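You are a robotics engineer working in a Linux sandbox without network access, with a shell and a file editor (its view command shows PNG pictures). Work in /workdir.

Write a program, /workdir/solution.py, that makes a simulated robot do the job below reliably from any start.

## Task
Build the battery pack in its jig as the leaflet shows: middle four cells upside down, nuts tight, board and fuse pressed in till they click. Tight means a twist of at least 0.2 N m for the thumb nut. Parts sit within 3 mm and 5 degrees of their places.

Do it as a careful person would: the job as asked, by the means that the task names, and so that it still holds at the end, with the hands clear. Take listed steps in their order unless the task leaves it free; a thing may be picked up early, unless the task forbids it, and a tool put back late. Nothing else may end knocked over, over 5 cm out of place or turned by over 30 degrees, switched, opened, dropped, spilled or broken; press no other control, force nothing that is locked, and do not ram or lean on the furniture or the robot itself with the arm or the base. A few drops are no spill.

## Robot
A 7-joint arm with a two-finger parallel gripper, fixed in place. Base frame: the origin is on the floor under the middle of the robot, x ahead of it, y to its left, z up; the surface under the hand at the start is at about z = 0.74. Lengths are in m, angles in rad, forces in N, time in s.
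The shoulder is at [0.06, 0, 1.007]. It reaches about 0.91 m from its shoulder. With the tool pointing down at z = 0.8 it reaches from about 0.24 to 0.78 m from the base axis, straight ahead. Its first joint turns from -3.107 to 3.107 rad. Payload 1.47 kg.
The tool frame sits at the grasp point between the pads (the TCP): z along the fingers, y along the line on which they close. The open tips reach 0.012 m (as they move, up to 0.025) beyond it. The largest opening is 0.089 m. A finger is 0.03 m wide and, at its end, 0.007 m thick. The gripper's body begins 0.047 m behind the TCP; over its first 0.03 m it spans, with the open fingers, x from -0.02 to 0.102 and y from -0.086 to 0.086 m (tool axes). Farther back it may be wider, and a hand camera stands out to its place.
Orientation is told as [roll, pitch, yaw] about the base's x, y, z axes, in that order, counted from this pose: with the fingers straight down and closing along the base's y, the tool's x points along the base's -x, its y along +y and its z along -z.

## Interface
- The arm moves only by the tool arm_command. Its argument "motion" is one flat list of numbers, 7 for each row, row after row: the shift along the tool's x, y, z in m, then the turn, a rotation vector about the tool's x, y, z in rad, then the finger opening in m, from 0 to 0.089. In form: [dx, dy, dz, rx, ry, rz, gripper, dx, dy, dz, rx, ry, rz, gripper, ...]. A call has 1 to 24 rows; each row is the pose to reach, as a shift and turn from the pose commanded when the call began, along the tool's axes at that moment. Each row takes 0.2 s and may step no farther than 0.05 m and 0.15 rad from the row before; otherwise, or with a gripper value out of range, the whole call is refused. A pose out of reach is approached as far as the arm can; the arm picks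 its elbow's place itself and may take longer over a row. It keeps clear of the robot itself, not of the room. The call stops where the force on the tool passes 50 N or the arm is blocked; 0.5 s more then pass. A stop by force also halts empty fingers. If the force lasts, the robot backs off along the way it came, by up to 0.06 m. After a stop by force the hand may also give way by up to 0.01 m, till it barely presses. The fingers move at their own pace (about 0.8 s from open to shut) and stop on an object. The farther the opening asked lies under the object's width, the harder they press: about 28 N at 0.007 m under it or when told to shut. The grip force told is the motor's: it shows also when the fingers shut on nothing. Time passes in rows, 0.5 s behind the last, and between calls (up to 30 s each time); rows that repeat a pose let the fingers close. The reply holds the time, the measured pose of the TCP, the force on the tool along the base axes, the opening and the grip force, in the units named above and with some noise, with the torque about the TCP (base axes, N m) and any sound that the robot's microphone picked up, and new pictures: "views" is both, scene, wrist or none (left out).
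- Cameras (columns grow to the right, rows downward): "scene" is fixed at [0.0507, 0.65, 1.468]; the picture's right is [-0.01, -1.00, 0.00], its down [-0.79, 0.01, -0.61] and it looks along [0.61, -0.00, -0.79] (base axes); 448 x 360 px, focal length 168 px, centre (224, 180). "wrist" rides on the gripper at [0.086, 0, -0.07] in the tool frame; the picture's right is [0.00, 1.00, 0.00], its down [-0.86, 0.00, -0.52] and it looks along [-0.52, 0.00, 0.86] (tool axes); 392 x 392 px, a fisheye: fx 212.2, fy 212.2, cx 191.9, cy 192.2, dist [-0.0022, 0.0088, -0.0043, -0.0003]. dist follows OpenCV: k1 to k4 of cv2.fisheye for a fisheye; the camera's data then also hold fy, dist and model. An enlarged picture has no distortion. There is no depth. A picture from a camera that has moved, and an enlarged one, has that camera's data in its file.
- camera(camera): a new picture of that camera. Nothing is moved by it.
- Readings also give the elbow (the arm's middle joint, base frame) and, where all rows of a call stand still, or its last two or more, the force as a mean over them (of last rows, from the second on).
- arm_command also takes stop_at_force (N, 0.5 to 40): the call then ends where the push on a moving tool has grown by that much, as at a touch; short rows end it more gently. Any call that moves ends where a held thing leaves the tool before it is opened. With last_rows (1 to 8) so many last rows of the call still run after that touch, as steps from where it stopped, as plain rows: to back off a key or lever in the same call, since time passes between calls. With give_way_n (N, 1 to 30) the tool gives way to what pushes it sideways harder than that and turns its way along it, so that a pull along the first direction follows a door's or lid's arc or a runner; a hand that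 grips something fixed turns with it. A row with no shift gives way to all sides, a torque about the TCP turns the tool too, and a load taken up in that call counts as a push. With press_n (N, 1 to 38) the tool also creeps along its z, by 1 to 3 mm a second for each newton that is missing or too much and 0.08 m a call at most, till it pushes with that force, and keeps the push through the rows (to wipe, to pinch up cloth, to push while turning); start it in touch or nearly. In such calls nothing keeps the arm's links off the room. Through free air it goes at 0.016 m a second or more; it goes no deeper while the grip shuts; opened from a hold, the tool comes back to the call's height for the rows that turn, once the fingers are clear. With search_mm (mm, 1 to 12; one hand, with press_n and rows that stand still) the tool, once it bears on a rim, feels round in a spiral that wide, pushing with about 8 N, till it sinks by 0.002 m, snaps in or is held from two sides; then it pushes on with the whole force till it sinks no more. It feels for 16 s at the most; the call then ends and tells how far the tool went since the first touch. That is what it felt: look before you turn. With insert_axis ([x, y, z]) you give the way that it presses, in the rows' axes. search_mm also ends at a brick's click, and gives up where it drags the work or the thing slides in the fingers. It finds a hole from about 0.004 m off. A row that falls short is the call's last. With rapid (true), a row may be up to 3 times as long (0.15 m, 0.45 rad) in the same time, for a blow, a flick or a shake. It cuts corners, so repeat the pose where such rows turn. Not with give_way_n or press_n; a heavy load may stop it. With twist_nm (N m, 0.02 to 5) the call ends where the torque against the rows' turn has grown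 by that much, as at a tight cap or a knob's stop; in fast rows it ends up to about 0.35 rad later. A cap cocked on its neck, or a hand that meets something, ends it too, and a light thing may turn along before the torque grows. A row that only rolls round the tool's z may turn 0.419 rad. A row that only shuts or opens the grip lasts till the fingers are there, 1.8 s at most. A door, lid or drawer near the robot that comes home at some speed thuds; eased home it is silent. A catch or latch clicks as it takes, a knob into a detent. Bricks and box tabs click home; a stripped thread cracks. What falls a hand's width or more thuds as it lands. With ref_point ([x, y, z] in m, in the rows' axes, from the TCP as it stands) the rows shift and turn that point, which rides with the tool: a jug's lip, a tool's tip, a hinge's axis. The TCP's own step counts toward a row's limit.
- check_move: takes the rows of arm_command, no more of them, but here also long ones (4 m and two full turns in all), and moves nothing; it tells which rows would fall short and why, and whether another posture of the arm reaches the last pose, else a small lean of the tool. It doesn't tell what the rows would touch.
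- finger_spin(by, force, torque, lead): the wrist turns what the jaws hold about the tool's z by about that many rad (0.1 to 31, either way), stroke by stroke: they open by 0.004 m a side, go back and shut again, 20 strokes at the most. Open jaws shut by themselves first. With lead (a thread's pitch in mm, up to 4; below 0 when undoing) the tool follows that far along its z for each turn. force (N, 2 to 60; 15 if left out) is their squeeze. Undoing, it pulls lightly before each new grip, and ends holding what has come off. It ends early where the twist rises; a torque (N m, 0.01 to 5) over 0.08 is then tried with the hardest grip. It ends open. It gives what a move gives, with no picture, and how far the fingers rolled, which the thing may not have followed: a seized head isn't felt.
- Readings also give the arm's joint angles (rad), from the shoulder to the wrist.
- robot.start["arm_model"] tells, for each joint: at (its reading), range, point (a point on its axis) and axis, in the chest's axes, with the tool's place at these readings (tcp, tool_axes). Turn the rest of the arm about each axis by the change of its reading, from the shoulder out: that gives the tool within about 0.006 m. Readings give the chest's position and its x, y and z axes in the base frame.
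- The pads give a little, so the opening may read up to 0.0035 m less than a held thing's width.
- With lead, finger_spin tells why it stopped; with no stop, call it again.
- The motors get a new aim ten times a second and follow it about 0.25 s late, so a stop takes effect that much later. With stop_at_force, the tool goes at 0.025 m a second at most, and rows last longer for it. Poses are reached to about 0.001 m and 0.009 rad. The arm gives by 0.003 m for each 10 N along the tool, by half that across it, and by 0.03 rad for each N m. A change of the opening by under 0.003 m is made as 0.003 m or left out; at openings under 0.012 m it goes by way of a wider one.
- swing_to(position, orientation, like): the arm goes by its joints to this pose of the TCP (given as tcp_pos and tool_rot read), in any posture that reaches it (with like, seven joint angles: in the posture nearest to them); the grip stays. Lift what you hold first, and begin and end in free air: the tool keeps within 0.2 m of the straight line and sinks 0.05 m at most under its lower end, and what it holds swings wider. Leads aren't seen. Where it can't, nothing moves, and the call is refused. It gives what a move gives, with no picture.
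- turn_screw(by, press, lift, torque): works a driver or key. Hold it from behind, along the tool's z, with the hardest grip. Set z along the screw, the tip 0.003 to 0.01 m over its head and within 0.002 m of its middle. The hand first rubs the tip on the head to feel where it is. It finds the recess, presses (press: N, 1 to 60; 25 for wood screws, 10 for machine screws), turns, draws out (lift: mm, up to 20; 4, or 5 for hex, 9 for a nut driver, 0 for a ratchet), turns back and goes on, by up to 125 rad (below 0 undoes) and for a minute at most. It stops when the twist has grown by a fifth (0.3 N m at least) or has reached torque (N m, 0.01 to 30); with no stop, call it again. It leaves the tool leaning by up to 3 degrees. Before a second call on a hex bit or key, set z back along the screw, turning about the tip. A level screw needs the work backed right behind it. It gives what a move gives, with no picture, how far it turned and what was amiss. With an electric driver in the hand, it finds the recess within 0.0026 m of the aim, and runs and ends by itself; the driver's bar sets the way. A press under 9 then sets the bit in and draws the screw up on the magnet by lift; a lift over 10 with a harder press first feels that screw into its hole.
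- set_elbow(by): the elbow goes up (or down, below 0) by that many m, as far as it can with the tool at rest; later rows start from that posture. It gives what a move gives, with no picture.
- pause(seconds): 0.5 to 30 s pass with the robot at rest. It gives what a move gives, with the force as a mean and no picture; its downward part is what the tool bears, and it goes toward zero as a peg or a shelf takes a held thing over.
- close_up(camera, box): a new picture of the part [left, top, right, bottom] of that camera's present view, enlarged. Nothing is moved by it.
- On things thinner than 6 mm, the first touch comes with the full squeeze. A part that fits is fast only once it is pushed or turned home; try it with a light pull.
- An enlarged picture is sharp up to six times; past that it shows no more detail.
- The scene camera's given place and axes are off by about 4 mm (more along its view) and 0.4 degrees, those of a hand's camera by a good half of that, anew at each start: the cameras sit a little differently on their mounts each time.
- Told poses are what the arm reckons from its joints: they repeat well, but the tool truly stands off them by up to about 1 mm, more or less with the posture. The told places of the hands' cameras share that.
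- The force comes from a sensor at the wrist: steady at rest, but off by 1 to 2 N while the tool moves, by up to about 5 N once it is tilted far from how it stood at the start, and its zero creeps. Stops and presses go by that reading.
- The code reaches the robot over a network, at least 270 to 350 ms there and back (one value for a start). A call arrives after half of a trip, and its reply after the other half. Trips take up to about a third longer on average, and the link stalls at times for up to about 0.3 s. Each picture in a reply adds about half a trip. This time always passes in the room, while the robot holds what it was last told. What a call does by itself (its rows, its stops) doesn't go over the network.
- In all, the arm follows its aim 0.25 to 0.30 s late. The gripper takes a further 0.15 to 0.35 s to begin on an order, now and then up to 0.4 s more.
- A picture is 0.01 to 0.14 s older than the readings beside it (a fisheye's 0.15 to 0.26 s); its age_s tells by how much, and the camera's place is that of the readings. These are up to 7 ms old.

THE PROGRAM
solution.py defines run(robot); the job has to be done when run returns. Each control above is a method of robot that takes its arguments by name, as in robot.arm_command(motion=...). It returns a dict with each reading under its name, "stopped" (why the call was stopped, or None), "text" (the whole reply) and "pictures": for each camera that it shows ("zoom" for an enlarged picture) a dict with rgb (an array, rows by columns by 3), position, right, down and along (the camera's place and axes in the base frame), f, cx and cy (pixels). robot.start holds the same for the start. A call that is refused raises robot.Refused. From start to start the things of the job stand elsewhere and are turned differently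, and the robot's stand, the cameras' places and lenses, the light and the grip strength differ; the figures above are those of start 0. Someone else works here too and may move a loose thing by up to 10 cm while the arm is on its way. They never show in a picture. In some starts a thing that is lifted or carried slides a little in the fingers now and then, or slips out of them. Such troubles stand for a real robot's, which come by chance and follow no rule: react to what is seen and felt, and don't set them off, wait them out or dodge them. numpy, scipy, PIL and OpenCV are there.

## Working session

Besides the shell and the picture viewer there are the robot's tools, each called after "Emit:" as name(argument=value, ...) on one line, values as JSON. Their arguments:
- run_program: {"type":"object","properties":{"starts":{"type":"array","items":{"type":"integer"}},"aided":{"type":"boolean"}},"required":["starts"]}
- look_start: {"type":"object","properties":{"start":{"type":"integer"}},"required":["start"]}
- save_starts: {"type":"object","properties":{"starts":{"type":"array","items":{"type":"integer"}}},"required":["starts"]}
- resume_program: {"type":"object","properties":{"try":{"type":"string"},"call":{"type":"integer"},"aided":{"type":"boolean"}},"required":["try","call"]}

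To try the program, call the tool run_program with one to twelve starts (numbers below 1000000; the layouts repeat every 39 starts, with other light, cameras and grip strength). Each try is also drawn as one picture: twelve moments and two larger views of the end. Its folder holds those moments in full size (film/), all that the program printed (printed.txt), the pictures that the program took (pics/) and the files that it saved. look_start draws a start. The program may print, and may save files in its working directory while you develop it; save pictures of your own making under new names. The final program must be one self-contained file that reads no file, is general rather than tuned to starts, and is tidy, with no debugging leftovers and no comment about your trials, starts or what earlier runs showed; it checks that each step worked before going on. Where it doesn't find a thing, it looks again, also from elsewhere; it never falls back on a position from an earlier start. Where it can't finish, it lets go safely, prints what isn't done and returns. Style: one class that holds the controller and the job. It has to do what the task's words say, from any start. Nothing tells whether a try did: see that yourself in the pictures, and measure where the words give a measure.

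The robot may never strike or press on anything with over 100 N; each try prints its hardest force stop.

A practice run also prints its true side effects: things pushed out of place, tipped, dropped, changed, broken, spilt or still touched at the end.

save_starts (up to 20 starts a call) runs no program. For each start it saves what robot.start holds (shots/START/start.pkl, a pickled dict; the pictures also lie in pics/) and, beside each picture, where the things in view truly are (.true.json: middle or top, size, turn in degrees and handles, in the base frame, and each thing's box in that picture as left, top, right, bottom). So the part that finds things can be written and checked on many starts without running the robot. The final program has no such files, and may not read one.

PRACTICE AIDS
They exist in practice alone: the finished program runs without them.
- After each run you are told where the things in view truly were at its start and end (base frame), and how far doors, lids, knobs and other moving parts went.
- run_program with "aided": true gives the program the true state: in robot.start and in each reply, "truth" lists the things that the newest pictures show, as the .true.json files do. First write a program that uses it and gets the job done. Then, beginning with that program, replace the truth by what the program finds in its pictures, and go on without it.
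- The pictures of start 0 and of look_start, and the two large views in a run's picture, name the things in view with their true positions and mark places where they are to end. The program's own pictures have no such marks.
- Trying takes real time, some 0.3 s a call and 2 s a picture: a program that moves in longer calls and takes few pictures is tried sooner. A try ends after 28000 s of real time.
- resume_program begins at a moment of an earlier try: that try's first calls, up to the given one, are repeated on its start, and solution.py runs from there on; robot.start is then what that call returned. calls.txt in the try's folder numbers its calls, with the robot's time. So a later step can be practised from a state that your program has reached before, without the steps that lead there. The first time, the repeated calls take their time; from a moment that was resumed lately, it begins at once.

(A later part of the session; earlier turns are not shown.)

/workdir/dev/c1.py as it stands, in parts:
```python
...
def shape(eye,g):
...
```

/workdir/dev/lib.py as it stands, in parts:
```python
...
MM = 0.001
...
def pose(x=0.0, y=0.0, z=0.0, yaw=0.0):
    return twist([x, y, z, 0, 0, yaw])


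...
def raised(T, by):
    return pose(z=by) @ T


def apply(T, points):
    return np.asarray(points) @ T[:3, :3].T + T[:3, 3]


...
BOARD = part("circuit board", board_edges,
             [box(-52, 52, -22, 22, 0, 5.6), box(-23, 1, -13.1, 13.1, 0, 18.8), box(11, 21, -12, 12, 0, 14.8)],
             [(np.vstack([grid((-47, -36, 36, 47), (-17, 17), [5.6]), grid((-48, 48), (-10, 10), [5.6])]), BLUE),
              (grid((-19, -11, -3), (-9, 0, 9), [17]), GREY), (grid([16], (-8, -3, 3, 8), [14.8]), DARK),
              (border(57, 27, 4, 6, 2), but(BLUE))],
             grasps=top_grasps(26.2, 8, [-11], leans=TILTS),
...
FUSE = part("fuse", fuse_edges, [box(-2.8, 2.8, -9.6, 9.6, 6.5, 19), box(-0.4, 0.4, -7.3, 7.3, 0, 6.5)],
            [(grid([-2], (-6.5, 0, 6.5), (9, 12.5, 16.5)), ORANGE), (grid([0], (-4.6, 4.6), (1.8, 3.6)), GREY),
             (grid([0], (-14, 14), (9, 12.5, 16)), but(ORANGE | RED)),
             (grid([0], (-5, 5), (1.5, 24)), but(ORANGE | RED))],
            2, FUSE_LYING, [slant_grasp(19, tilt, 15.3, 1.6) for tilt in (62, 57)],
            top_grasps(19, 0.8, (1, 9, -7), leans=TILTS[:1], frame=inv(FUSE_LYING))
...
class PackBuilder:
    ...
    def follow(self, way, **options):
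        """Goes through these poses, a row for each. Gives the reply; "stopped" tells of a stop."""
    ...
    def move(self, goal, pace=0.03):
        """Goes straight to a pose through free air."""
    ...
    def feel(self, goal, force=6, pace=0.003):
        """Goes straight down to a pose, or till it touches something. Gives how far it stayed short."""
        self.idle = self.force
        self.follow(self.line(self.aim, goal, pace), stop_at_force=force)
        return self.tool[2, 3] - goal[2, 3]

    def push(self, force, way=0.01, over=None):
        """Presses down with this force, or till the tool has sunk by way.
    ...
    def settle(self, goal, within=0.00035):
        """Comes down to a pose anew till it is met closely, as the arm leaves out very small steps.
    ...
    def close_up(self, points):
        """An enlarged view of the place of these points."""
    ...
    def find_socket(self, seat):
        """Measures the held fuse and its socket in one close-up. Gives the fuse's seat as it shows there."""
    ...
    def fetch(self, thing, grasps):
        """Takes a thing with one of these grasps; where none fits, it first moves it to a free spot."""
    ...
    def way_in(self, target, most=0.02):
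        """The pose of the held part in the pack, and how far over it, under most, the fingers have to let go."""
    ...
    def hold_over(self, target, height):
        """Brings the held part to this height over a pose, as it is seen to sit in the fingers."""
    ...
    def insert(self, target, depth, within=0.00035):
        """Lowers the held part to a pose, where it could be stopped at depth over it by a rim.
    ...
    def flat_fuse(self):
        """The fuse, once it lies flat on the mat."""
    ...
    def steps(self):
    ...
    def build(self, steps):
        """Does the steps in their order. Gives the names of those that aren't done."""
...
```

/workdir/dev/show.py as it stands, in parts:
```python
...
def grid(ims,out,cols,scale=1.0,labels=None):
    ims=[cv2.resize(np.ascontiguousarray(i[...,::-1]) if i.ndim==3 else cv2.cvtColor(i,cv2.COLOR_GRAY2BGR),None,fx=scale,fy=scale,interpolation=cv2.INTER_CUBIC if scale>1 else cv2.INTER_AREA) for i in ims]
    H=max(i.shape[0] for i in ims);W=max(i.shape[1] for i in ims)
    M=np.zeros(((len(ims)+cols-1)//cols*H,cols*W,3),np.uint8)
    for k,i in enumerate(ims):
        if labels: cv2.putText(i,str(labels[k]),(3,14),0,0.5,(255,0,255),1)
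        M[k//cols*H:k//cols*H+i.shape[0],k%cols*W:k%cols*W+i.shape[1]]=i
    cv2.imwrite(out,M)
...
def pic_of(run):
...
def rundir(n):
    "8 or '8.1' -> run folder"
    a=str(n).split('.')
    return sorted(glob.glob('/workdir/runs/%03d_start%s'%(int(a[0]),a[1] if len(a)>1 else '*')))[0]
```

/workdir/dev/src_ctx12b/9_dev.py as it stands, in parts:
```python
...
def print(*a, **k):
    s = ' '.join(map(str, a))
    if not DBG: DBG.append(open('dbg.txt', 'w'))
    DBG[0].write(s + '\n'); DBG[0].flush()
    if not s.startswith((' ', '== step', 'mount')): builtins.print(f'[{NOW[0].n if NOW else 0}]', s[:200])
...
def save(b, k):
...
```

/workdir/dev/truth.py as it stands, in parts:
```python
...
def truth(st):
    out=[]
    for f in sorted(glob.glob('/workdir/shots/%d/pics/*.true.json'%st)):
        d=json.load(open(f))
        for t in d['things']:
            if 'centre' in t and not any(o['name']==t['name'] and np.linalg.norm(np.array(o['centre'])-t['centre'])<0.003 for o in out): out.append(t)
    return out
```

```bash
cd /workdir; cat mk.py; cat src/9_dev.py; ls dev; cat dev/h1.py
```

```text
#!/usr/bin/env python3
"mk.py [--from RUN STEP] [--last K] [--hook FILE] : dev build"
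import sys,glob,base64,pickle,zlib,subprocess
sys.path.insert(0,'/workdir/dev')
from show import rundir
a=sys.argv[1:]
lib=''.join(open(f).read() for f in sorted(glob.glob('/workdir/src/[1-6]_*.py')))
open('/workdir/dev/lib.py','w').write(lib)
s=lib+open('/workdir/src/9_dev.py').read()
if '--from' in a:
    i=a.index('--from'); run=rundir(a[i+1])
    raw=open('%s/state%02d.bin'%(run,int(a[i+2])),'rb').read()
    print('resume',run.split('/')[-1],'call',pickle.loads(zlib.decompress(raw))[1])
    s=s.replace('RESUME = None','RESUME = %r'%base64.b64encode(raw))
if '--last' in a: s=s.replace('LAST = None','LAST = %d'%int(a[a.index('--last')+1]))
if '--skip' in a: s=s.replace('SKIP = ()','SKIP = '+a[a.index('--skip')+1])
if '--tries' in a: s=s.replace('ATTEMPTS = 7','ATTEMPTS = '+a[a.index('--tries')+1])
if '--once' in a: s=s.replace('ATTEMPTS = 7','ATTEMPTS = 1')
if '--hook' in a: s+='\n'+open(a[a.index('--hook')+1]).read()+'\nHOOK = hook\n'
open('/workdir/solution.py','w').write(s); compile(s,'solution.py','exec'); print('ok',len(s.splitlines()))


# ================================================================ DEV HARNESS
import pickle, base64, zlib, time, traceback
np.set_printoptions(suppress=True, linewidth=200, precision=4)
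RESUME = None
LAST = None
HOOK = None
SKIP = ()
PARTS = {p.name: p for p in SOUGHT}


import builtins
DBG = []
def print(*a, **k):
    s = ' '.join(map(str, a))
    if not DBG: DBG.append(open('dbg.txt', 'w'))
    DBG[0].write(s + '\n'); DBG[0].flush()
    if not s.startswith((' ', '== step', 'mount')): builtins.print(f'[{NOW[0].n if NOW else 0}]', s[:200])
NOW = []


class Proxy:
    def __init__(s, robot, n=0):
        s.r, s.n, s.t, s.truth = robot, n, 0, None
        s.start, s.Refused = robot.start, robot.Refused; NOW.append(s)
        s.log = open('log.txt', 'w'); s.tf = open('truth.pkl', 'wb')

    def __getattr__(s, name):
        def f(**kw):
            try:
                r = getattr(s.r, name)(**kw)
            except s.Refused as e:
                print('  REFUSED', s.n, name, str(e)[:200]); raise
            s.n += 1
            s.t = r.get('t', s.t)
            if r.get('truth') and r.get('pictures'): s.truth = r['truth']; pickle.dump((s.n, s.truth), s.tf); s.tf.flush()
            o = {k: v for k, v in kw.items() if k != 'motion'}
            if 'motion' in kw: o['rows'] = len(kw['motion']) // 7; o['last'] = np.round(kw['motion'][-7:], 4).tolist()
            if name == 'swing_to': o = {k: np.round(v, 3).tolist() for k, v in o.items()}
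            keys = {k: v for k, v in r.items() if k not in ('text', 'pictures', 'truth', 'elbow', 'chest position', 'chest axes', 'ft_torque') and not k.startswith('joints allow') and v is not None}
            s.log.write(f'{s.n} {name} {o} -> {keys}\n'); s.log.flush()
            extra = {k: (v[:75] if k == 'stopped' else v) for k, v in keys.items() if not k.startswith('stopped in') and k not in ('t', 'tcp_pos', 'tool_rot', 'contact_force', 'finger_gap', 'gripper_force', 'joint angles', 'mean force', 'stops so far')}
            if extra and 'tcp_pos' in r and not (len(extra) == 1 and 'changed by as much' in str(r.get('stopped'))): print(f'  [{s.n}] {name}', r['tcp_pos'], 'F', r['contact_force'], 'gap', r['finger_gap'], str(extra)[:330])
            return r
        return f


def debug(self, tag, view, thing, T, share, frame=None):
    P = self.robot
    d = untwist(inv(frame if frame is not None else pose(*thing.pose[:3, 3])) @ T @ inv(thing.pose) @ (frame if frame is not None else pose(*thing.pose[:3, 3])))
    msg = f'  [{P.n}] {tag} {thing.part.name} share {share:.2f} change {(d[:3] * 1000).round(1)} {np.degrees(d[3:]).round(1)}'
    mid = apply(T, thing.part.corners.mean(0))
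    msg += f' at {mid.round(4)}'
    truth = P.truth['things'] if isinstance(P.truth, dict) else P.truth
    if truth:
        best = min(truth, key=lambda t: norm(np.array(t.get('centre', [9, 9, 9])) - mid))
        e = mid - best.get('centre', [9, 9, 9])
        if norm(e) < 0.03: msg += f" | vs {best['name'][:12]} {(e * 1000).round(1)} tilt {best.get('tilt')}"
    FULL.write(msg + '\n'); FULL.flush()
    if share < 0.6 or tag == 'jig' or (tag == 'sits' and thing.part.symmetry) or np.abs(d[:3]).max() > (0.002 if tag != 'measure' else 0.006): print(msg)
    im = cv2.resize((view.image[..., ::-1] * 255).astype(np.uint8), None, fx=2, fy=2, interpolation=cv2.INTER_CUBIC)
    local, normals, found = trace(view, thing, T, 0.0005)
    if len(local):
        miss = misses(view, T, local, normals)[0]
        for (u, v), ok in zip(project(view, apply(T, local)), found & (np.abs(miss) < 0.6 + view.f[0] / 1000)):
            cv2.circle(im, (int(u * 2 + 1), int(v * 2 + 1)), 1, (255, 0, 255) if ok else (0, 255, 255), -1)
    cv2.imwrite(f'd{P.n:04d}_{tag}_{len(glob_(P.n, tag))}.jpg', im)
    pickle.dump(dict(camera=view.camera, part=thing.part.name, T=T, before=thing.pose, tool=self.tool, gap=self.gap, n=P.n, tag=tag,
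                     things=[(t.part.name, t.pose, t is thing) for t in self.things]), FITS); FITS.flush()


def glob_(n, tag):
    import glob
    return glob.glob(f'd{n:04d}_{tag}_*.jpg')


def trace_(self, tag, thing):
    self.robot.log.write(f'# {tag} {thing.part.name} {thing.score:.2f} {thing.pose[:3, 3].round(3)} {np.degrees(yaw_of(thing.pose)):.0f}\n')


PackBuilder.debug, PackBuilder.trace_ = debug, trace_


def save(b, k):
    st = {a: v for a, v in vars(b).items() if a not in ('robot', 'things', 'jig', 'held', 'lost')}
    st['things'] = [dict(vars(t), part=t.part.name) for t in b.things]
    st['jig'] = next((i for i, t in enumerate(b.things) if t is b.jig), None)
    st['held'] = next((i for i, t in enumerate(b.things) if t is b.held), None)
    st['lens'] = dict(b.lens, rgb=np.zeros_like(b.lens['rgb']))
    open(f'state{k:02d}.bin', 'wb').write(zlib.compress(pickle.dumps((k, b.robot.n, st))))


def run(robot):
    global FITS, FULL
    FULL = open('fits.txt', 'w')
    FITS = open('fits.pkl', 'wb')
    first = 0
    if RESUME:
        first, n, st = pickle.loads(zlib.decompress(base64.b64decode(RESUME)))
        b = PackBuilder.__new__(PackBuilder)
        vars(b).update(st)
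        b.robot = Proxy(robot, n)
        b.things = [SimpleNamespace(**{'doubts': 0, **t, 'part': PARTS[t['part']]}) for t in st['things']]
        b.jig, b.held = (None if st[a] is None else b.things[st[a]] for a in ('jig', 'held'))
        vars(b).setdefault('avoided', []); vars(b)['lost'] = None; vars(b).setdefault('clicked', False); vars(b).setdefault('force', np.zeros(3))
    else:
        b = PackBuilder(Proxy(robot))
    if HOOK:
        return HOOK(b)
    steps = b.steps()
    for k in range(first, len(steps) if LAST is None else LAST + 1):
        if k in SKIP: continue
        save(b, k)
        print(f'== step {k} {steps[k][0]} call {b.robot.n} t {b.robot.t} cpu {time.process_time():.0f}')
        if b.build(steps[k:k + 1]):
            break
    else:
        save(b, k + 1)
    with suppress(RuntimeError): b.rise()
    print(f'== end call {b.robot.n} t {b.robot.t} cpu {time.process_time():.0f}')
    for t in b.things:
        if not t.in_pack: print('   map', t.part.name, round(t.score, 2), t.pose[:3, 3].round(3), round(np.degrees(yaw_of(t.pose)))) if LAST == 0 and (t.part is not CELL or t.pose[2, 3] < 0.742) else 0
    print('   cells', len(b.loose(CELL)))
base.py
bt.py
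c1.py
c2.py
c3.py
c4.py
cal0.pkl
e.py
e1.py
e2.py
e3.py
ed.py
far.py
final_12b.py
fz.py
h1.py
h2.py
h3.py
h4.py
h5.py
h6.py
h7.py
h8.py
h_drop.py
h_fallback.py
lay.py
lib.py
meas.py
nuts.py
off.py
reach.py
scene_plan.py
show.py
slips.py
sock.py
src_ctx10a
src_ctx11a
src_ctx12a
src_ctx12b
src_ctx7
src_ctx8a
src_ctx9a
t.py
t1.py
t10.py
t11.py
t12.py
t13.py
t14.py
t15.py
t16.py
t17.py
t18.py
t19.py
t2.py
t20.py
t21.py
t22.py
t23.py
t24.py
t25.py
t3.py
t4.py
t5.py
t6.py
t7.py
t8.py
t9.py
tr.py
truth.py
v0.py
_put = PackBuilder.way_in
DONE = {}
def way_in(self, target, most=0.02):
    part = self.held.part
    rng = np.random.default_rng(int(abs(self.jig.pose[0, 3]) * 1e7) + self.robot.n)
    n = sum(t.in_pack for t in self.things)
    key = (part.name if 'cell' != part.name[-4:] else 'cell', n)
    wanted = DROP(part, n)
    if wanted and key not in DONE:
        DONE[key] = 1
        T = _put(self, target, most)[0]
        x, y = rng.uniform(-0.09, 0.09), rng.uniform(-0.025, 0.025)
        place = apply(self.jig.pose, [x, y, 0])
        T = pose(*place[:2], T[2, 3], rng.uniform(-0.3, 0.3)) @ pose(*-T[:3, 3]) @ T
        self.travel(self.aloft(T @ self.grasp.tool))
        print('DROP', part.name, round(x, 3), round(y, 3))
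        opening = self.opening
        held, self.held = self.held, None
        self.grip(self.grasp.width + 0.012)
        self.held = held
        pose_ = held.pose
        self.grip(opening)
    return _put(self, target, most)
PackBuilder.way_in = way_in
hook = None
DROP = lambda part, n: part in (UPPER, LID, LONG_STRIP, SHORT_STRIP, BOARD)
```

```bash
cd /workdir; cat cl.sh; ./cl.sh 045_start27 0 9999 | tail -175 | head -75 | cut -c1-190
```

```text
#!/bin/bash
# cl.sh RUNDIR FROM TO : compact calls
awk -v a=$2 -v b=$3 '$1>=a && $1<=b {n=$4; if(n=="arm_command"){c++} else {if(c)printf "(%d arm) ",c; c=0; printf "%s:%s ",$1,substr(n,1,5)}} END{print ""}' runs/$1/calls.txt
1:swing 2:camer 3:swing 4:close 5:swing 6:close 7:swing 8:close 9:swing 10:close 11:swing 12:close 13:swing 14:camer 15:swing 16:camer 17:swing 18:camer 19:swing 20:camer 21:swing 22:camer 2
```

```bash
cd /workdir; cat > dev/h9.py <<'EOF'
def truth_of(b, name):
    t = b.robot.truth['things'] if isinstance(b.robot.truth, dict) else b.robot.truth
    return next((x for x in t if name in x['name']), None)
def hook(b):
    seat = b.seat(16, 0, 91.6, BOARD)
    b.fetch(b.flat_fuse(), FUSE.grasps)
    b.clicked = False
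    seat = b.way_in(seat, 0.004)[0]
    b.hold_over(seat, 0.0145)
    seen = b.find_socket(seat)
    print(' board', truth_of(b, 'circuit'), '\n fuse', truth_of(b, 'fuse'))
    print(' seen', seen[:3].round(5).tolist())
    rel = lambda: (apply(inv(seen), b.held.pose[:3, 3]) / MM).round(2)
    F = lambda: ((b.force - b.idle) @ seen[:3, :3]).round(1)
    for dx, dy in [(0, 0), (0, 0.6), (0, 1.2), (0, -0.6), (0.5, 0), (0.5, 0.6), (-0.5, 0), (-0.5, 0.6), (0, 0.3), (1, 0.3), (-1, 0.3), (0, 1.8)]:
        goal = seen @ pose(dx * MM, dy * MM) @ b.grasp.tool
        b.settle(raised(goal, 0.0095), 0.0002)
        a = rel()
        h = 0.003 + b.feel(raised(b.aim, -0.0065), 3, 0.0015)
        c, fc = rel(), F()
        b.push(9, h - 0.003, goal)
        d, fd = rel(), F()
        b.robot.camera(camera='wrist')
        t = truth_of(b, 'fuse')
        tr = (apply(inv(seen), t['centre']) / MM - [0, 0, 9.5]).round(2)
        print('   try', dx, dy, 'settled', a, 'touch', c, fc, 'pushed', d, fd, 'true', tr, t.get('tilt'), b.clicked)
        if b.clicked: break
        b.push(0)
        b.follow([raised(b.aim, 0.005)])
        b.move(raised(goal, 0.0145))
        seen2 = b.find_socket(seat)
EOF
./mk.py --from 46.22 21 --hook dev/h9.py
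```

```text
resume 046_start22 call 590
ok 2204
```

Emit:
resume_program(try="046_start22", call=590, aided=true)

```text
start 22: the program ran to its end; ended at 1666 s after 222 calls; force stops 0; side effects: cp fuse is still touched; picture: runs/047_start22/film.png
truly, at the start (base frame, m): round cell middle [0.189, 0.543, 0.779], turned -119.0 degrees; round cell middle [0.217, 0.511, 0.779], turned -72.0 degrees; round cell middle [0.244, 0.48, 0.779], turned -25.0 degrees; round cell middle [0.272, 0.448, 0.779], turned -118.0 degrees; round cell middle [0.221, 0.571, 0.779], turned -71.0 degrees; round cell middle [0.248, 0.539, 0.779], turned -24.0 degrees; round cell middle [0.276, 0.507, 0.779], turned -117.0 degrees; round cell middle [0.304, 0.476, 0.779], turned -70.0 degrees; round cell middle [0.253, 0.598, 0.779], turned -23.0 degrees; round cell middle [0.28, 0.566, 0.779], turned -116.0 degrees; round cell middle [0.308, 0.535, 0.779], turned -69.0 degrees; round cell middle [0.335, 0.503, 0.779], turned -22.0 degrees; upper cell holder middle [0.489, 0.035, 0.747], turned -44.0 degrees; long copper strip middle [0.336, 0.293, 0.75], turned -126.0 degrees; short copper strip middle [0.259, 0.23, 0.75], turned -135.0 degrees; clamp lid middle [0.567, 0.12, 0.76], turned -36.0 degrees
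truly, at the end (base frame, m): upper cell holder middle [0.431, 0.347, 0.819], turned -45.0 degrees; long copper strip middle [0.415, 0.364, 0.834], turned -45.0 degrees; short copper strip middle [0.467, 0.309, 0.834], turned 134.0 degrees; clamp lid middle [0.432, 0.346, 0.829], turned -45.0 degrees; thumb nut middle [0.499, 0.278, 0.839], turned 55.0 degrees; thumb nut middle [0.364, 0.415, 0.839], turned 41.0 degrees; fused circuit board middle [0.44, 0.337, 0.842], turned -48.0 degrees; flat fuse middle [0.452, 0.326, 0.863], turned -46.0 degrees; lower cell holder middle [0.432, 0.347, 0.794], turned -45.0 degrees; leaflet middle [0.514, 0.563, 0.873], turned -44.0 degrees; lid rest middle [0.591, 0.102, 0.749], turned -36.0 degrees; twelve-well cell stand middle [0.262, 0.523, 0.751], turned -49.0 degrees
```

```bash
cd /workdir; cut -c1-330 runs/047_start22/dbg.txt
```

```text
  [603] hold fuse share 0.52 change [-0.5  0.1 -0.5] [ 0.  -0.1 -0. ] at [0.3415 0.258  0.8027] | vs flat fuse [-0.5  1.  -0.3] tilt 87
  [622] socket fuse socket share 0.53 change [0.2 1.  0.5] [ 0. -0. -0.] at [0.4523 0.3262 0.8422] | vs fused circui [ 12.3 -10.8   0.2] tilt 0
 board {'name': 'fused circuit board', 'centre': [0.44, 0.337, 0.842], 'size': [0.104, 0.044, 0.019], 'yaw': -45.0, 'tilt': 0, 'foot_top_z': [0.833, 0.852]} 
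 fuse {'name': 'fused circuit board', 'centre': [0.44, 0.337, 0.842], 'size': [0.104, 0.044, 0.019], 'yaw': -45.0, 'tilt': 0, 'foot_top_z': [0.833, 0.852]}
 seen [[-0.70307, -0.71112, 0.0, 0.45316], [0.71112, -0.70307, 0.0, 0.3267], [0.0, 0.0, 1.0, 0.83977]]
   try 0 0 settled [ 0.17 -0.12  9.54] touch [-0.04 -0.05  8.04] [-0.3 -0.1  0.3] pushed [-0.23 -0.63  7.81] [-0.4 -0.5  7.4] true [15.88  1.4  -7.27] 0 False
   try 0 0.6 settled [-0.11  0.62  9.23] touch [-0.4   0.19  7.68] [-0.2  0.1  1.8] pushed [-0.16 -0.01  6.6 ] [-0.5  1.1  7. ] true [15.88  1.4  -7.27] 0 False
   try 0 1.2 settled [-0.15  1.35  8.71] touch [-0.21  0.85  7.71] [-0.2 -0.1  0.6] pushed [0.01 0.78 6.73] [ 0.4 -0.4  7.4] true [16.58  2.12 -7.27] 0 False
   try 0 -0.6 settled [ 0.26 -0.56  9.55] touch [ 0.05 -0.91  7.85] [-0.1  0.1  0.3] pushed [ 0.17 -1.29  7.65] [ 0.1 -0.5  7.6] true [16.58  2.12 -7.27] 0 False
   try 0.5 0 settled [ 0.31 -0.08  9.61] touch [ 0.52 -0.01  7.81] [0.1 0.1 0. ] pushed [ 0.67 -0.74  7.53] [0.8 0.9 7.8] true [15.88  1.4  -7.27] 0 False
   try 0.5 0.6 settled [0.29 0.57 9.67] touch [0.14 0.2  7.72] [-0.1  0.1  2. ] pushed [0.1  0.03 6.54] [-1.   2.   7.9] true [16.59  0.7  -7.27] 0 False
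   try -0.5 0 settled [-0.46 -0.27  8.57] touch [-0.74 -0.55  7.77] [-0.1 -0.1  0.4] pushed [-0.69 -0.89  7.56] [-0.3 -0.6  7.8] true [15.88  1.4  -7.27] 0 False
   try -0.5 0.6 settled [-0.7   0.64  9.49] touch [-0.57  0.5   7.74] [-0.1  0.2  2.1] pushed [-0.4   0.48  6.67] [-0.3  0.6  7.3] true [15.88  1.4  -7.27] 0 False
   try 0 0.3 settled [-0.01  0.26  8.82] touch [-0.37 -0.17  7.12] [-0.   0.1  0.2] pushed [-0.06  0.02  6.69] [-0.2  0.9  7. ] true [15.88  1.4  -7.27] 0 False
   try 1 0.3 settled [1.19 0.37 9.46] touch [1.05 0.19 7.86] [0.1 0.1 0.5] pushed [ 1.03 -0.45  7.66] [-0.1 -0.1  7.6] true [15.88  1.4  -7.27] 0 False
   try -1 0.3 settled [-1.16  0.38  9.23] touch [-1.31  0.52  7.83] [0.1 0.1 0.4] pushed [-1.25 -0.18  7.72] [-1.1  0.6  8. ] true [17.29  1.41 -7.27] 0 False
   try 0 1.8 settled [-0.    1.93  9.18] touch [-0.28  1.36  7.88] [ 0.1 -0.1  1.1] pushed [-0.1   1.73  6.58] [ 0.1 -0.6  7.8] true [16.58  2.12 -7.27] 0 False
```

```bash
cd /workdir; cat > dev/h9.py <<'EOF'
def hook(b):
    b.build(b.steps()[20:21])
    seat = b.seat(16, 0, 91.6, BOARD)
    b.fetch(b.flat_fuse(), FUSE.grasps)
    b.clicked = False
    save(b, 30)
    seat = b.way_in(seat, 0.004)[0]
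    b.hold_over(seat, 0.0145)
    seen = b.find_socket(seat)
    rel = lambda: (apply(inv(seen), b.held.pose[:3, 3]) / MM).round(2)
    F = lambda: ((b.force - b.idle) @ seen[:3, :3]).round(1)
    for dx, dy in [(0, 0), (0, 0.6), (0.3, 0.6), (0.6, 0.6), (0.9, 0.6), (1.3, 0.6), (1.8, 0.6), (-0.3, 0.6), (-0.6, 0.6), (-0.9, 0.6), (-1.3, 0.6), (-1.8, 0.6), (0, 1.2), (0, 1.8), (0, -0.6), (0, -1.2)]:
        goal = seen @ pose(dx * MM, dy * MM) @ b.grasp.tool
        b.settle(raised(goal, 0.0095), 0.0002)
        a = rel()
        h = 0.003 + b.feel(raised(b.aim, -0.0065), 3, 0.0015)
        c, fc = rel(), F()
        b.push(11, h - 0.003, goal)
        d, fd = rel(), F()
        print('   try', dx, dy, 'settled', a, 'touch', c, fc, 'pushed', d, fd, b.clicked)
        if b.clicked: break
        b.close_up(apply(b.held.pose, FUSE.corners))
        b.push(0)
        b.follow([raised(b.aim, 0.005)])
        b.move(raised(goal, 0.0145))
        seen2 = b.find_socket(seat)
EOF
./mk.py --from 46.22 20 --hook dev/h9.py
```

```text
resume 046_start22 call 549
ok 2199
```

Emit:
resume_program(try="046_start22", call=549)

```text
start 22: the program ran to its end; ended at 1783 s after 341 calls; force stops 0; side effects: cp fuse is still touched; picture: runs/048_start22/film.png
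truly, at the start (base frame, m): round cell middle [0.189, 0.543, 0.779], turned -119.0 degrees; round cell middle [0.217, 0.511, 0.779], turned -72.0 degrees; round cell middle [0.244, 0.48, 0.779], turned -25.0 degrees; round cell middle [0.272, 0.448, 0.779], turned -118.0 degrees; round cell middle [0.221, 0.571, 0.779], turned -71.0 degrees; round cell middle [0.248, 0.539, 0.779], turned -24.0 degrees; round cell middle [0.276, 0.507, 0.779], turned -117.0 degrees; round cell middle [0.304, 0.476, 0.779], turned -70.0 degrees; round cell middle [0.253, 0.598, 0.779], turned -23.0 degrees; round cell middle [0.28, 0.566, 0.779], turned -116.0 degrees; round cell middle [0.308, 0.535, 0.779], turned -69.0 degrees; round cell middle [0.335, 0.503, 0.779], turned -22.0 degrees; upper cell holder middle [0.489, 0.035, 0.747], turned -44.0 degrees; long copper strip middle [0.336, 0.293, 0.75], turned -126.0 degrees; short copper strip middle [0.259, 0.23, 0.75], turned -135.0 degrees; clamp lid middle [0.567, 0.12, 0.76], turned -36.0 degrees
truly, at the end (base frame, m): upper cell holder middle [0.431, 0.347, 0.819], turned -45.0 degrees; long copper strip middle [0.415, 0.365, 0.834], turned -45.0 degrees; short copper strip middle [0.467, 0.312, 0.834], turned 134.0 degrees; clamp lid middle [0.432, 0.346, 0.829], turned -45.0 degrees; thumb nut middle [0.5, 0.279, 0.839], turned 56.0 degrees; thumb nut middle [0.364, 0.415, 0.839], turned 41.0 degrees; fused circuit board middle [0.44, 0.338, 0.841], turned -45.0 degrees; flat fuse middle [0.453, 0.329, 0.864], turned -46.0 degrees; lower cell holder middle [0.432, 0.347, 0.794], turned -45.0 degrees; leaflet middle [0.514, 0.563, 0.873], turned -44.0 degrees; lid rest middle [0.591, 0.102, 0.749], turned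 -36.0 degrees; twelve-well cell stand middle [0.262, 0.523, 0.751], turned -49.0 degrees
```

```bash
cd /workdir; cut -c1-230 runs/048_start22/dbg.txt; grep "hold fuse\|socket" runs/048_start22/fits.txt | cut -c1-110
```

```text
   insert circuit board drop 0.0 probe 0 0 short 0.0052
   insert circuit board drop 0.0 probe 1.4 0 short 0.0048
   insert circuit board drop 0.0 probe -1.4 0 short -0.0009
   push 12 [0.4331 0.3471 0.8646] [-1.5  0.3 11. ] False
   push 23 [0.4332 0.3471 0.8645] [-2.6 -2.  21.3] False
   push 34 [0.4332 0.3471 0.8643] [-3.6 -2.7 32.4] False
   push 45 [0.4334 0.3472 0.8624] [-4.3 -3.4 44.1] False
  [608] sits circuit board share 1.00 change [-0.4  1.2  0.2] [0.  0.  0.1] at [0.4406 0.3401 0.8411]
  [611] arm_command [0.433, 0.3457, 0.8747] F [0.1, 0.6, 0.6] gap 0.0 {'stopped': 'stopped in row 13: the force on the tool changed by as much as was asked; t', 'heard': 'snap'}
   fingertips 0.0002
   push 12 [0.4329 0.3461 0.8746] [-3.7 -1.1 10.5] True
  [619] sits circuit board share 0.97 change [ 0.3 -2.1 -0. ] [0. 0. 0.] at [0.4409 0.3381 0.841 ]
  [632] hold fuse share 0.57 change [-0.6  0.2 -0.7] [-0.  -0.1 -0. ] at [0.3416 0.2577 0.8026]
   try 0 0 settled [0.29 0.1  8.93] touch [ 0.12 -0.12  5.71] [-0.1  0.1 -0.2] pushed [ 0.16 -0.32  5.15] [ 0.8  2.  10. ] False
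   try 0 0.6 settled [0.26 0.64 8.83] touch [-0.17  0.07  6.23] [ 0.1 -0.2  1. ] pushed [-0.26 -0.24  5.32] [-0.1 -0.4  9.4] False
   try 0.3 0.6 settled [0.31 0.69 9.45] touch [-0.19  0.48  7.15] [-0.1  0.1  0.4] pushed [ 0.32 -0.11  5.17] [-1.1  1.3 10. ] False
   try 0.6 0.6 settled [ 0.73  0.61 10.15] touch [ 0.02 -0.24  6.85] [-0.1 -0.1  1.2] pushed [0.3  0.08 4.75] [-2.1  0.8  9.9] False
   try 0.9 0.6 settled [1.13 0.38 8.67] touch [ 0.78 -0.03  6.07] [-0.1 -0.1  1.3] pushed [ 0.59 -0.02  4.94] [-1.3 -0.4  9.4] False
   try 1.3 0.6 settled [1.39 0.38 9.7 ] touch [0.89 0.4  7.1 ] [-0.1 -0.   0.2] pushed [ 0.88 -0.17  4.8 ] [-2.   2.3  9.6] False
   try 1.8 0.6 settled [1.62 0.8  9.87] touch [0.84 0.58 7.17] [-0.3 -0.   0.5] pushed [ 0.99 -0.14  5.23] [-4.  -0.7  8.7] False
   try -0.3 0.6 settled [-0.33  0.4   9.77] touch [-0.4   0.33  6.17] [ 0.  -0.1  0.5] pushed [-0.35  0.17  6.17] [-0.1 -0.   9.6] False
   try -0.6 0.6 settled [-0.59  0.72  9.62] touch [-0.87  0.22  6.22] [0.  0.  0.7] pushed [-0.89  0.13  6.21] [-0.9  1.3  9.9] False
   try -0.9 0.6 settled [-0.86  0.83  9.12] touch [-1.07  0.75  6.32] [-0.2 -0.2  0.5] pushed [-0.96  0.32  6.36] [-0.2  2.1  8.7] False
   try -1.3 0.6 settled [-1.02  0.66  9.4 ] touch [-1.45  0.34  6.3 ] [-0.4 -0.1  0.4] pushed [-1.36  0.2   6.17] [-0.3  2.   8.6] False
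   try -1.8 0.6 settled [-1.93  0.83  9.61] touch [-1.93  0.69  6.31] [-0.3 -0.   0.3] pushed [-1.92  0.46  6.22] [-0.4  2.8 10. ] False
   try 0 1.2 settled [0.13 1.36 9.05] touch [0.37 0.86 6.48] [ 0.3 -0.1  1.4] pushed [0.34 0.65 5.02] [ 1.1  0.9 10. ] False
   try 0 1.8 settled [0.03 2.03 9.88] touch [0.33 1.4  6.75] [ 0.5 -0.1  1.3] pushed [0.08 1.19 4.98] [ 1.2  0.8 10.1] False
   try 0 -0.6 settled [ 0.16 -0.52  8.78] touch [-0.19 -0.31  5.38] [-0.1  0.2  0.1] pushed [-0.16 -0.31  5.22] [-0.9  4.8 10.3] False
   try 0 -1.2 settled [ 0.02 -1.09  9.92] touch [-0.33 -1.3   6.22] [0.  0.  0.4] pushed [-0.28 -1.56  6.11] [-0.4  2.5  8.7] False
  [632] hold fuse share 0.57 change [-0.6  0.2 -0.7] [-0.  -0.1 -0. ] at [0.3416 0.2577 0.8026]
  [650] hold fuse share 0.76 change [-0.4  0.5  0.1] [-1.4  0.  -0.1] at [0.4518 0.3269 0.8633]
  [651] hold fuse share 0.68 change [-0.  0. -0.] [-0. -0.  0.] at [0.4519 0.3269 0.8635]
  [651] socket fuse socket share 0.96 change [-0.1 -0.1  0.2] [ 0. -0. -0.] at [0.4524 0.3268 0.8419]
  [666] hold fuse share 0.68 change [ 0.1  0.  -0. ] [-0.  0.  0.] at [0.4533 0.328  0.8634]
  [666] socket fuse socket share 0.95 change [-0.1 -0.   0.2] [ 0. -0.  0.] at [0.4523 0.3267 0.8418]
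  [680] hold fuse share 0.82 change [ 0. -0. -0.] [0. 0. 0.] at [0.4524 0.3274 0.8641]
  [680] socket fuse socket share 0.96 change [0.  0.1 0.2] [ 0. -0. -0.] at [0.4522 0.3267 0.8419]
  [693] hold fuse share 0.70 change [ 0. -0. -0.] [0. 0. 0.] at [0.4521 0.3274 0.864 ]
  [693] socket fuse socket share 0.96 change [-0.  -0.2  0.2] [ 0. -0. -0.] at [0.4524 0.3269 0.8419]
  [709] hold fuse share 0.73 change [ 0. -0. -0.] [0. 0. 0.] at [0.4509 0.3279 0.8639]
  [709] socket fuse socket share 0.96 change [0.2 0.1 0.4] [ 0. -0. -0.] at [0.452  0.3268 0.8421]
  [729] hold fuse share 0.82 change [0.1 0.  0. ] [-0.  0. -0.] at [0.4508 0.3278 0.8644]
  [729] socket fuse socket share 0.96 change [0.3 0.1 0.5] [ 0. -0. -0.] at [0.452  0.3269 0.8422]
  [742] hold fuse share 0.84 change [ 0.1  0.  -0.1] [ 0.  0. -0.] at [0.451 0.328 0.864]
  [742] socket fuse socket share 0.96 change [ 0.1 -0.   0.3] [ 0. -0. -0.] at [0.4522 0.3268 0.842 ]
  [760] hold fuse share 0.84 change [ 0.   0.  -0.1] [-0.  0. -0.] at [0.4515 0.3289 0.8642]
  [760] socket fuse socket share 0.96 change [ 0.3 -0.   0.4] [ 0. -0. -0.] at [0.452  0.3269 0.8421]
  [773] hold fuse share 0.84 change [ 0.1 -0.  -0. ] [ 0.  0. -0.] at [0.4526 0.3277 0.8639]
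  [773] socket fuse socket share 0.96 change [ 0.4 -0.1  0.3] [ 0. -0. -0.] at [0.452  0.3271 0.842 ]
  [790] hold fuse share 0.82 change [ 0.   0.  -0.1] [ 0.  0. -0.] at [0.4533 0.3266 0.8646]
  [790] socket fuse socket share 0.96 change [ 0.3 -0.1  0.4] [ 0. -0. -0.] at [0.4521 0.327  0.8421]
  [803] hold fuse share 0.77 change [ 0.   0.  -0.1] [-0.  0. -0.] at [0.453  0.327  0.8641]
  [803] socket fuse socket share 0.96 change [0.3 0.  0.5] [ 0. -0. -0.] at [0.452  0.3269 0.8421]
  [817] hold fuse share 0.81 change [ 0.  -0.  -0.1] [-0.  0.  0.] at [0.4535 0.326  0.8644]
  [817] socket fuse socket share 0.96 change [0.3 0.1 0.5] [ 0. -0. -0.] at [0.4519 0.3268 0.8422]
  [832] hold fuse share 0.81 change [ 0.   0.  -0.1] [-0.  0.  0.] at [0.454  0.3255 0.8642]
  [832] socket fuse socket share 0.96 change [ 0.2 -0.   0.5] [ 0. -0. -0.] at [0.4521 0.3269 0.8422]
  [847] hold fuse share 0.81 change [-0.1 -0.  -0.1] [-0.  0.  0.] at [0.4524 0.3268 0.8643]
  [847] socket fuse socket share 0.96 change [0.4 0.1 0.5] [ 0. -0. -0.] at [0.4519 0.3269 0.8422]
  [861] hold fuse share 0.72 change [-0.   0.  -0.1] [-0.  0.  0.] at [0.4521 0.3255 0.8636]
  [861] socket fuse socket share 0.96 change [0.1 0.  0.3] [ 0. -0. -0.] at [0.4521 0.3267 0.842 ]
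  [879] hold fuse share 0.70 change [-0.1 -0.  -0.1] [-0. -0.  0.] at [0.4537 0.328  0.8641]
  [879] socket fuse socket share 0.95 change [-0.  -0.1  0. ] [ 0. -0.  0.] at [0.4523 0.3268 0.8417]
  [890] hold fuse share 0.74 change [-0.1  0.  -0.1] [-0.  0.  0.] at [0.4529 0.3292 0.8643]
  [890] socket fuse socket share 0.95 change [0.2 0.1 0.4] [ 0. -0.  0.] at [0.452  0.3268 0.8421]
```

```bash
cd /workdir; cat > dev/t.py <<'EOF'
import sys; sys.path.insert(0,'/workdir/dev')
import cv2, numpy as np
from show import pic_of,rundir,grid
run=rundir('48.22'); P=pic_of(run)
ks=sorted(P); print(ks[:40])
ims=[]
for k in (651,665,741,759,772):
    k=max(x for x in ks if x<=k)
    im=cv2.imread(P[k])[...,::-1].astype(np.float32)/255
    im=(np.clip(im*1.0,0,1)**0.45*255).astype(np.uint8)
    ims.append(cv2.resize(im,(784,784),interpolation=cv2.INTER_CUBIC))
im=cv2.imread(pic_of(rundir('46.22'))[652])[...,::-1].astype(np.float32)/255
h=im.shape[0]; im=im[int(h*.33):int(h*.63),int(h*.36):int(h*.66)]
ims.append(cv2.resize((im**0.45*255).astype(np.uint8),(784,784),interpolation=cv2.INTER_CUBIC))
grid(ims,'/workdir/pics/a.png',3,0.65,[str(i) for i in range(6)])
EOF
python3 dev/t.py
```

```text
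[0, 552, 553, 557, 558, 566, 608, 619, 622, 623, 631, 632, 640, 641, 650, 651, 661, 666, 676, 680, 689, 693, 704, 709, 724, 729, 738, 742, 756, 760, 769, 773, 786, 790, 799, 803, 813, 817, 828, 832]
```

View /workdir/pics/a.png

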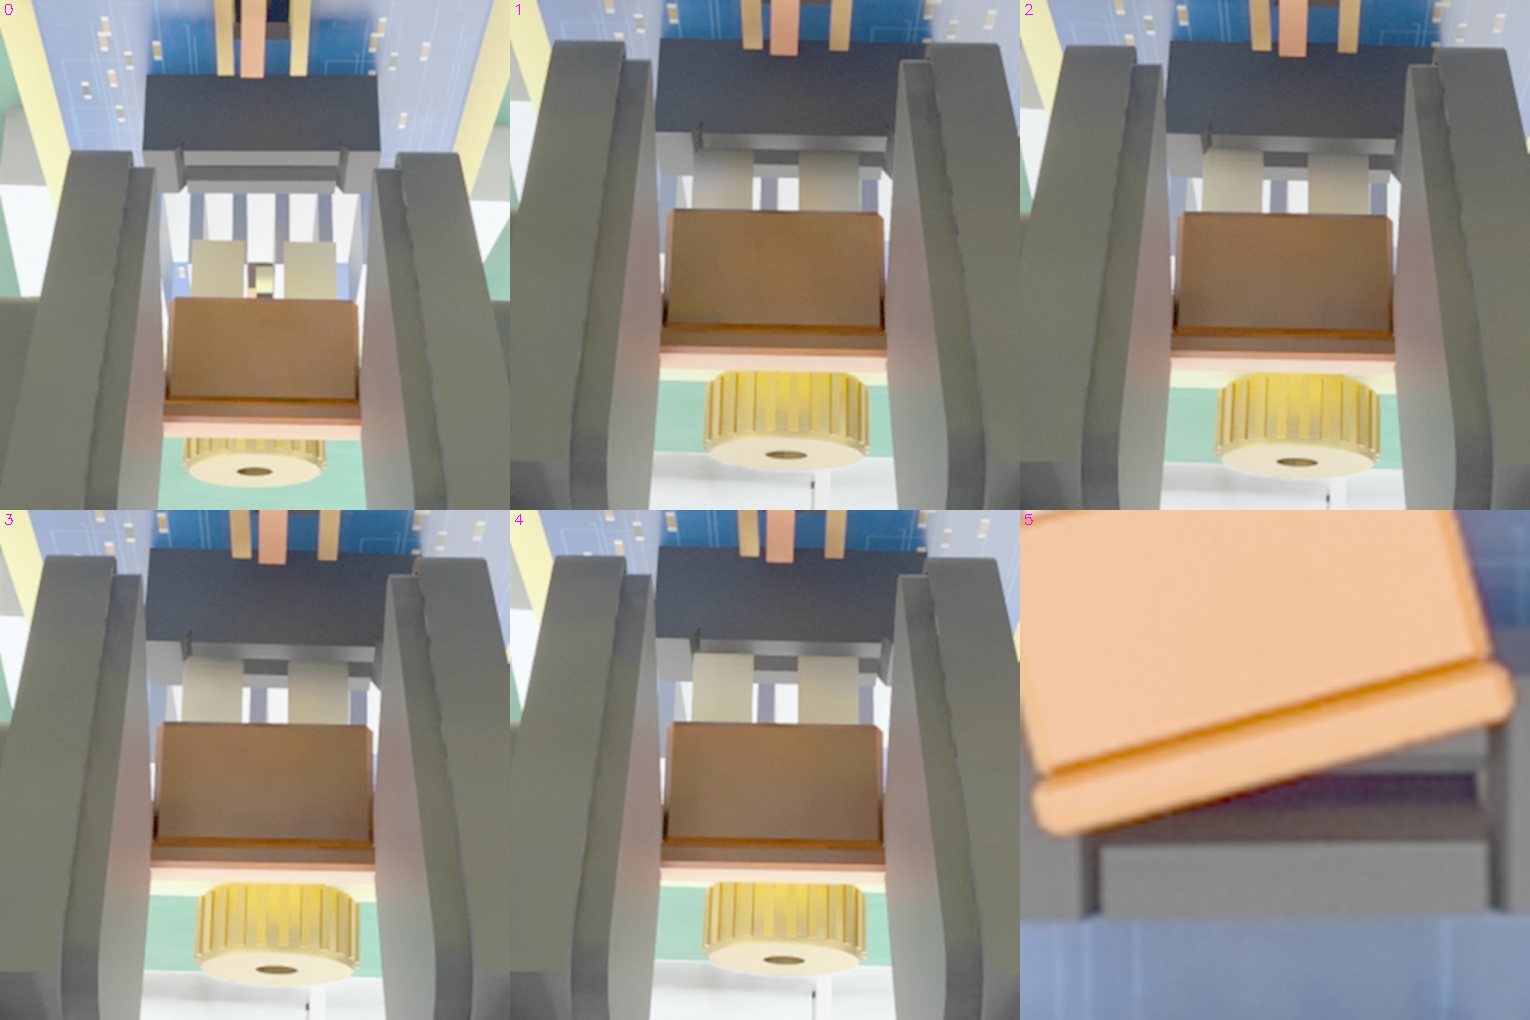

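```bash
cd /workdir; cat dev/off.py; sed -n 1,60p src/3_vision.py; grep -n "^def " src/3_vision.py; ./lg.sh 48.22 648 680 | cut -c1-150
```

```text
import sys,pickle,time,glob,re; sys.path.insert(0,'/workdir/dev')
import lib
from lib import *
from show import grid as mont, load, pic_of
np.set_printoptions(suppress=True,linewidth=200,precision=3)
from show import rundir
class Fake:
    Refused=KeyError
    def __init__(s,start): s.start=start
def builder(run):
    st=int(run.split('start')[-1])%39
    start=pickle.load(open('/workdir/shots/%d/start.pkl'%st,'rb'))
    b=PackBuilder(Fake(start)); b.debug=lambda *a,**k:None; b.trace_=lambda tag,t:print('   ',tag,t.part.name,round(t.score,2),t.pose[:3,3].round(3))
    return b
def planimg(plan):
    cols={0:(0,0,0),MAT:(60,130,90),GREY:(200,200,200),DARK:(50,50,50),RED:(255,0,0),ORANGE:(255,140,0),YELLOW:(255,255,0),BLUE:(0,0,255),TEAL:(0,220,220),OTHER:(255,0,255)}
    im=np.zeros(plan.shape+(3,),np.uint8)
    for k,c in cols.items(): im[plan==k]=c
    return im[::-1,::-1].copy()

import zlib
PARTS={p.name:p for p in SOUGHT}
def state(run,k):
    run=rundir(run)
    b=builder(run); first,n,st=pickle.loads(zlib.decompress(open('%s/state%02d.bin'%(run,k),'rb').read()))
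    vars(b).update(st)
    b.things=[SimpleNamespace(**{'doubts':0,**t,'part':PARTS[t['part']]}) for t in st['things']]
    b.jig,b.held=(None if st[a] is None else b.things[st[a]] for a in ('jig','held'))
    return b
def mapimg(b,s=800):
    im=np.zeros((900,900,3),np.uint8)+40
    px=lambda p:(int(700-p[1]*s),int(780-p[0]*s))
    for p in np.argwhere(b.mat)*MAP_STEP-MAP_REACH: cv2.circle(im,px(p),2,(50,110,80),-1)
    for t in b.things:
        cv2.polylines(im,[cv2.convexHull(np.array([px(p) for p in apply(t.pose,t.part.corners)]))],True,(255,255,255))
        if t.part is not CELL: cv2.putText(im,t.part.name[:6],px(t.pose[:3,3]),0,0.4,(255,255,0))
    for r in (0.33,0.62): cv2.circle(im,px((0.06,0)),int(r*s),(120,120,255))
    return im,px

def fits(run):
    f=open(rundir(run)+'/fits.pkl','rb'); out=[]
    while True:
        try: out.append(pickle.load(f))
        except EOFError: return out
def fitview(run,e):
    "view and thing of a recorded fit"
    pic=load(pic_of(rundir(run))[e['n']]); view=make_view(pic,e['camera'])
    things=[SimpleNamespace(part=PARTS[p],pose=T,own=o) for p,T,o in e['things']]
    view.blockers=[(None,e['tool'],hand_solids(e['gap']))]+[(t,t.pose,t.part.solids) for t in things]
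    return view,next(t for t in things if t.own)

# ---------------------------------------------------------------- pictures

MAT_COLOUR = np.array([76, 130, 102]) / 255
PLAN_REACH = 0.42
PERCHED = [0.005, 0.005, 0.005, 0.1, 0.1, 0.1]


def camera_pose(picture):
    T = np.eye(4)
    T[:3, :3] = Rotation.from_matrix(np.c_[picture["right"], picture["down"], picture["along"]]).as_matrix()
    T[:3, 3] = picture["position"]
    return T


def make_view(picture, camera):
    return SimpleNamespace(image=picture["rgb"].astype(np.float32) / 255, camera=camera, blockers=[],
                           f=np.array([picture["f"], picture.get("fy", picture["f"])]),
                           centre=np.array([picture["cx"], picture["cy"]]) - 0.5,
                           dist=picture["dist"] if picture.get("model") == "fisheye" else None)


def bent(dist, angle):
    return np.polyval([*dist[::-1], 1], angle ** 2)


def project(view, points):
    p = (points - view.camera[:3, 3]) @ view.camera[:3, :3]
    if view.dist is None:
        return view.centre + view.f * p[..., :2] / np.maximum(p[..., 2:], 1e-6)
    radius = norm(p[..., :2], axis=-1, keepdims=True) + 1e-12
    angle = np.arctan2(radius, p[..., 2:])
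    return view.centre + view.f * p[..., :2] / radius * angle * bent(view.dist, np.minimum(angle, 1.3))


def rays(view, pixels):
    """Unit rays through these pixels, in the camera's axes."""
    xy = (pixels - view.centre) / view.f
    radius = norm(xy, axis=-1, keepdims=True) + 1e-12
    angle = np.arctan(radius) if view.dist is None else radius / bent(view.dist, radius / bent(view.dist, radius))
    return np.concatenate([xy / radius * np.sin(angle), np.cos(angle)], -1)


def in_picture(view, points):
    pixels = project(view, points)
    inside = (pixels > 4).all(-1) & (pixels < np.array(view.image.shape[1::-1]) - 5).all(-1)
    return inside if view.dist is None else inside & (norm(pixels - view.centre, axis=-1) < 1.0 * view.f[0])


def in_sight(view, points, owner=None):
    """Which points are in the picture and hidden by nothing that is known, but for their owner."""
    seen = in_picture(view, points)
    for thing, T, solids in view.blockers:
        if thing is not owner or thing is None:
            back = inv(T)
            eye, local = apply(back, view.camera[:3, 3]), apply(back, points)
            for solid in solids:
                seen &= ~hides(solid, eye, local)
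    return seen

9:def camera_pose(picture):
16:def make_view(picture, camera):
23:def bent(dist, angle):
27:def project(view, points):
36:def rays(view, pixels):
44:def in_picture(view, points):
50:def in_sight(view, points, owner=None):
62:def steep(view, points, slope):
68:def colours_of(image):
82:def shows(view, points, colours):
88:def plan_of(view, hidden):
100:def on_plan(view, places, heights):
108:def match(view, points, colours, spots, yaws):
115:def candidates(view, part, height, least):
146:def agreement(views, part, poses):
155:def perches(views, part, near):
171:def trace(view, thing, T, reach):
205:def misses(view, T, points, normals):
214:def slopes(frame, points, normals):
219:def weights(view, miss, found, points, reach):
224:def fit(views, thing, T, slack, reach=0.004, frame=None):
247:def best_fit(view, thing, guesses, slack, reach):
251:def nut_guesses(view, T):
262:def patch_planes(view, colours, near):
275:def fit_block(views, half, colours, near):
290:def fit_mount(views, jig):
648 swing  op None [0.4682, 0.3104, 0.9048] [0, -28, 135] F [0.1, 0.6, 0.4] gap 0.0193  
649 arm_c rows=1  op 0.007 [0.4683, 0.3099, 0.8843] [0, -28, 135] F [0.3, 0.7, 0.6] gap 0.0193  
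650 close_up
651 close_up
652 arm_c rows=6  op 0.007 [0.4693, 0.31, 0.8794] [-1, -28, 134] F [0.3, 0.6, 0.5] gap 0.0193  
653 arm_c rows=6  op 0.007 [0.4684, 0.3104, 0.8793] [-1, -28, 135] F [0.4, 0.7, 0.6] gap 0.0193  
654 arm_c rows=6  op 0.007 [0.4693, 0.3103, 0.88] [-1, -28, 135] F [0.4, 0.6, 0.4] gap 0.0193  
655 arm_c rows=6  op 0.007 [0.4685, 0.3103, 0.8796] [-1, -28, 135] F [0.4, 0.8, 0.5] gap 0.0193  
656 arm_c rows=6  op 0.007 [0.4689, 0.3103, 0.8791] [-1, -28, 135] F [0.6, 0.8, 0.5] gap 0.0193  
657 arm_c stop_at=3 rows=5  op 0.007 [0.4691, 0.3103, 0.8759] [-1, -28, 135] F [0.6, 0.7, 0.3] gap 0.0193 STOP 5: changed by as much a 
658 arm_c rows=1  op 0.007 [0.4694, 0.3105, 0.8753] [-1, -28, 135] F [-0.9, -0.3, 5.4] gap 0.0193  
659 arm_c rows=1  op 0.007 [0.4693, 0.3104, 0.8753] [-1, -28, 135] F [-0.4, -0.6, 7.5] gap 0.0193  
660 arm_c rows=1  op 0.007 [0.4693, 0.3103, 0.8752] [-1, -28, 135] F [-1.4, 0.0, 10.5] gap 0.0193  
661 close_up
662 arm_c rows=1  op 0.007 [0.4695, 0.3106, 0.8754] [-1, -28, 135] F [-2.0, -1.5, 3.6] gap 0.0193  
663 arm_c rows=1  op 0.007 [0.4698, 0.3104, 0.8756] [-1, -28, 135] F [-1.3, 0.2, 1.6] gap 0.0193  
664 arm_c rows=1  op 0.007 [0.4701, 0.3102, 0.8813] [-1, -28, 135] F [0.6, 0.7, 0.2] gap 0.0193  
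665 arm_c rows=1  op 0.007 [0.4689, 0.3104, 0.8841] [-1, -28, 135] F [0.7, 0.9, 0.3] gap 0.0193  
666 close_up
667 arm_c rows=6  op 0.007 [0.4681, 0.309, 0.8793] [-1, -28, 135] F [0.5, 0.7, 0.3] gap 0.0193  
668 arm_c rows=6  op 0.007 [0.4686, 0.3105, 0.8795] [-1, -28, 135] F [0.5, 0.5, 0.1] gap 0.0193  
669 arm_c rows=6  op 0.007 [0.4682, 0.31, 0.8792] [-1, -28, 135] F [0.5, 0.6, 0.4] gap 0.0193  
670 arm_c stop_at=3 rows=5  op 0.007 [0.4689, 0.3101, 0.8766] [-1, -28, 135] F [0.6, 0.8, 1.4] gap 0.0193 STOP 5: changed by as much a 
671 arm_c rows=1  op 0.007 [0.4686, 0.3099, 0.8763] [-2, -28, 135] F [0.7, 0.4, 4.5] gap 0.0193  
672 arm_c rows=1  op 0.007 [0.4691, 0.3101, 0.876] [-2, -28, 135] F [0.6, 0.0, 6.2] gap 0.0193  
673 arm_c rows=1  op 0.007 [0.4692, 0.3101, 0.8757] [-2, -28, 135] F [-0.5, -0.7, 8.9] gap 0.0193  
674 arm_c rows=1  op 0.007 [0.4691, 0.3101, 0.8757] [-2, -28, 135] F [0.7, -0.4, 8.8] gap 0.0193  
675 arm_c rows=1  op 0.007 [0.4691, 0.31, 0.8756] [-2, -28, 135] F [0.8, 0.8, 9.8] gap 0.0193  
676 close_up
677 arm_c rows=1  op 0.007 [0.469, 0.3106, 0.8759] [-1, -28, 135] F [0.1, -0.4, 1.9] gap 0.0193  
678 arm_c rows=1  op 0.007 [0.4692, 0.3109, 0.8805] [-1, -28, 135] F [0.4, 0.7, 0.4] gap 0.0193  
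679 arm_c rows=1  op 0.007 [0.4685, 0.3097, 0.8844] [-1, -28, 135] F [0.4, 0.8, 0.3] gap 0.0193  
680 close_up
```

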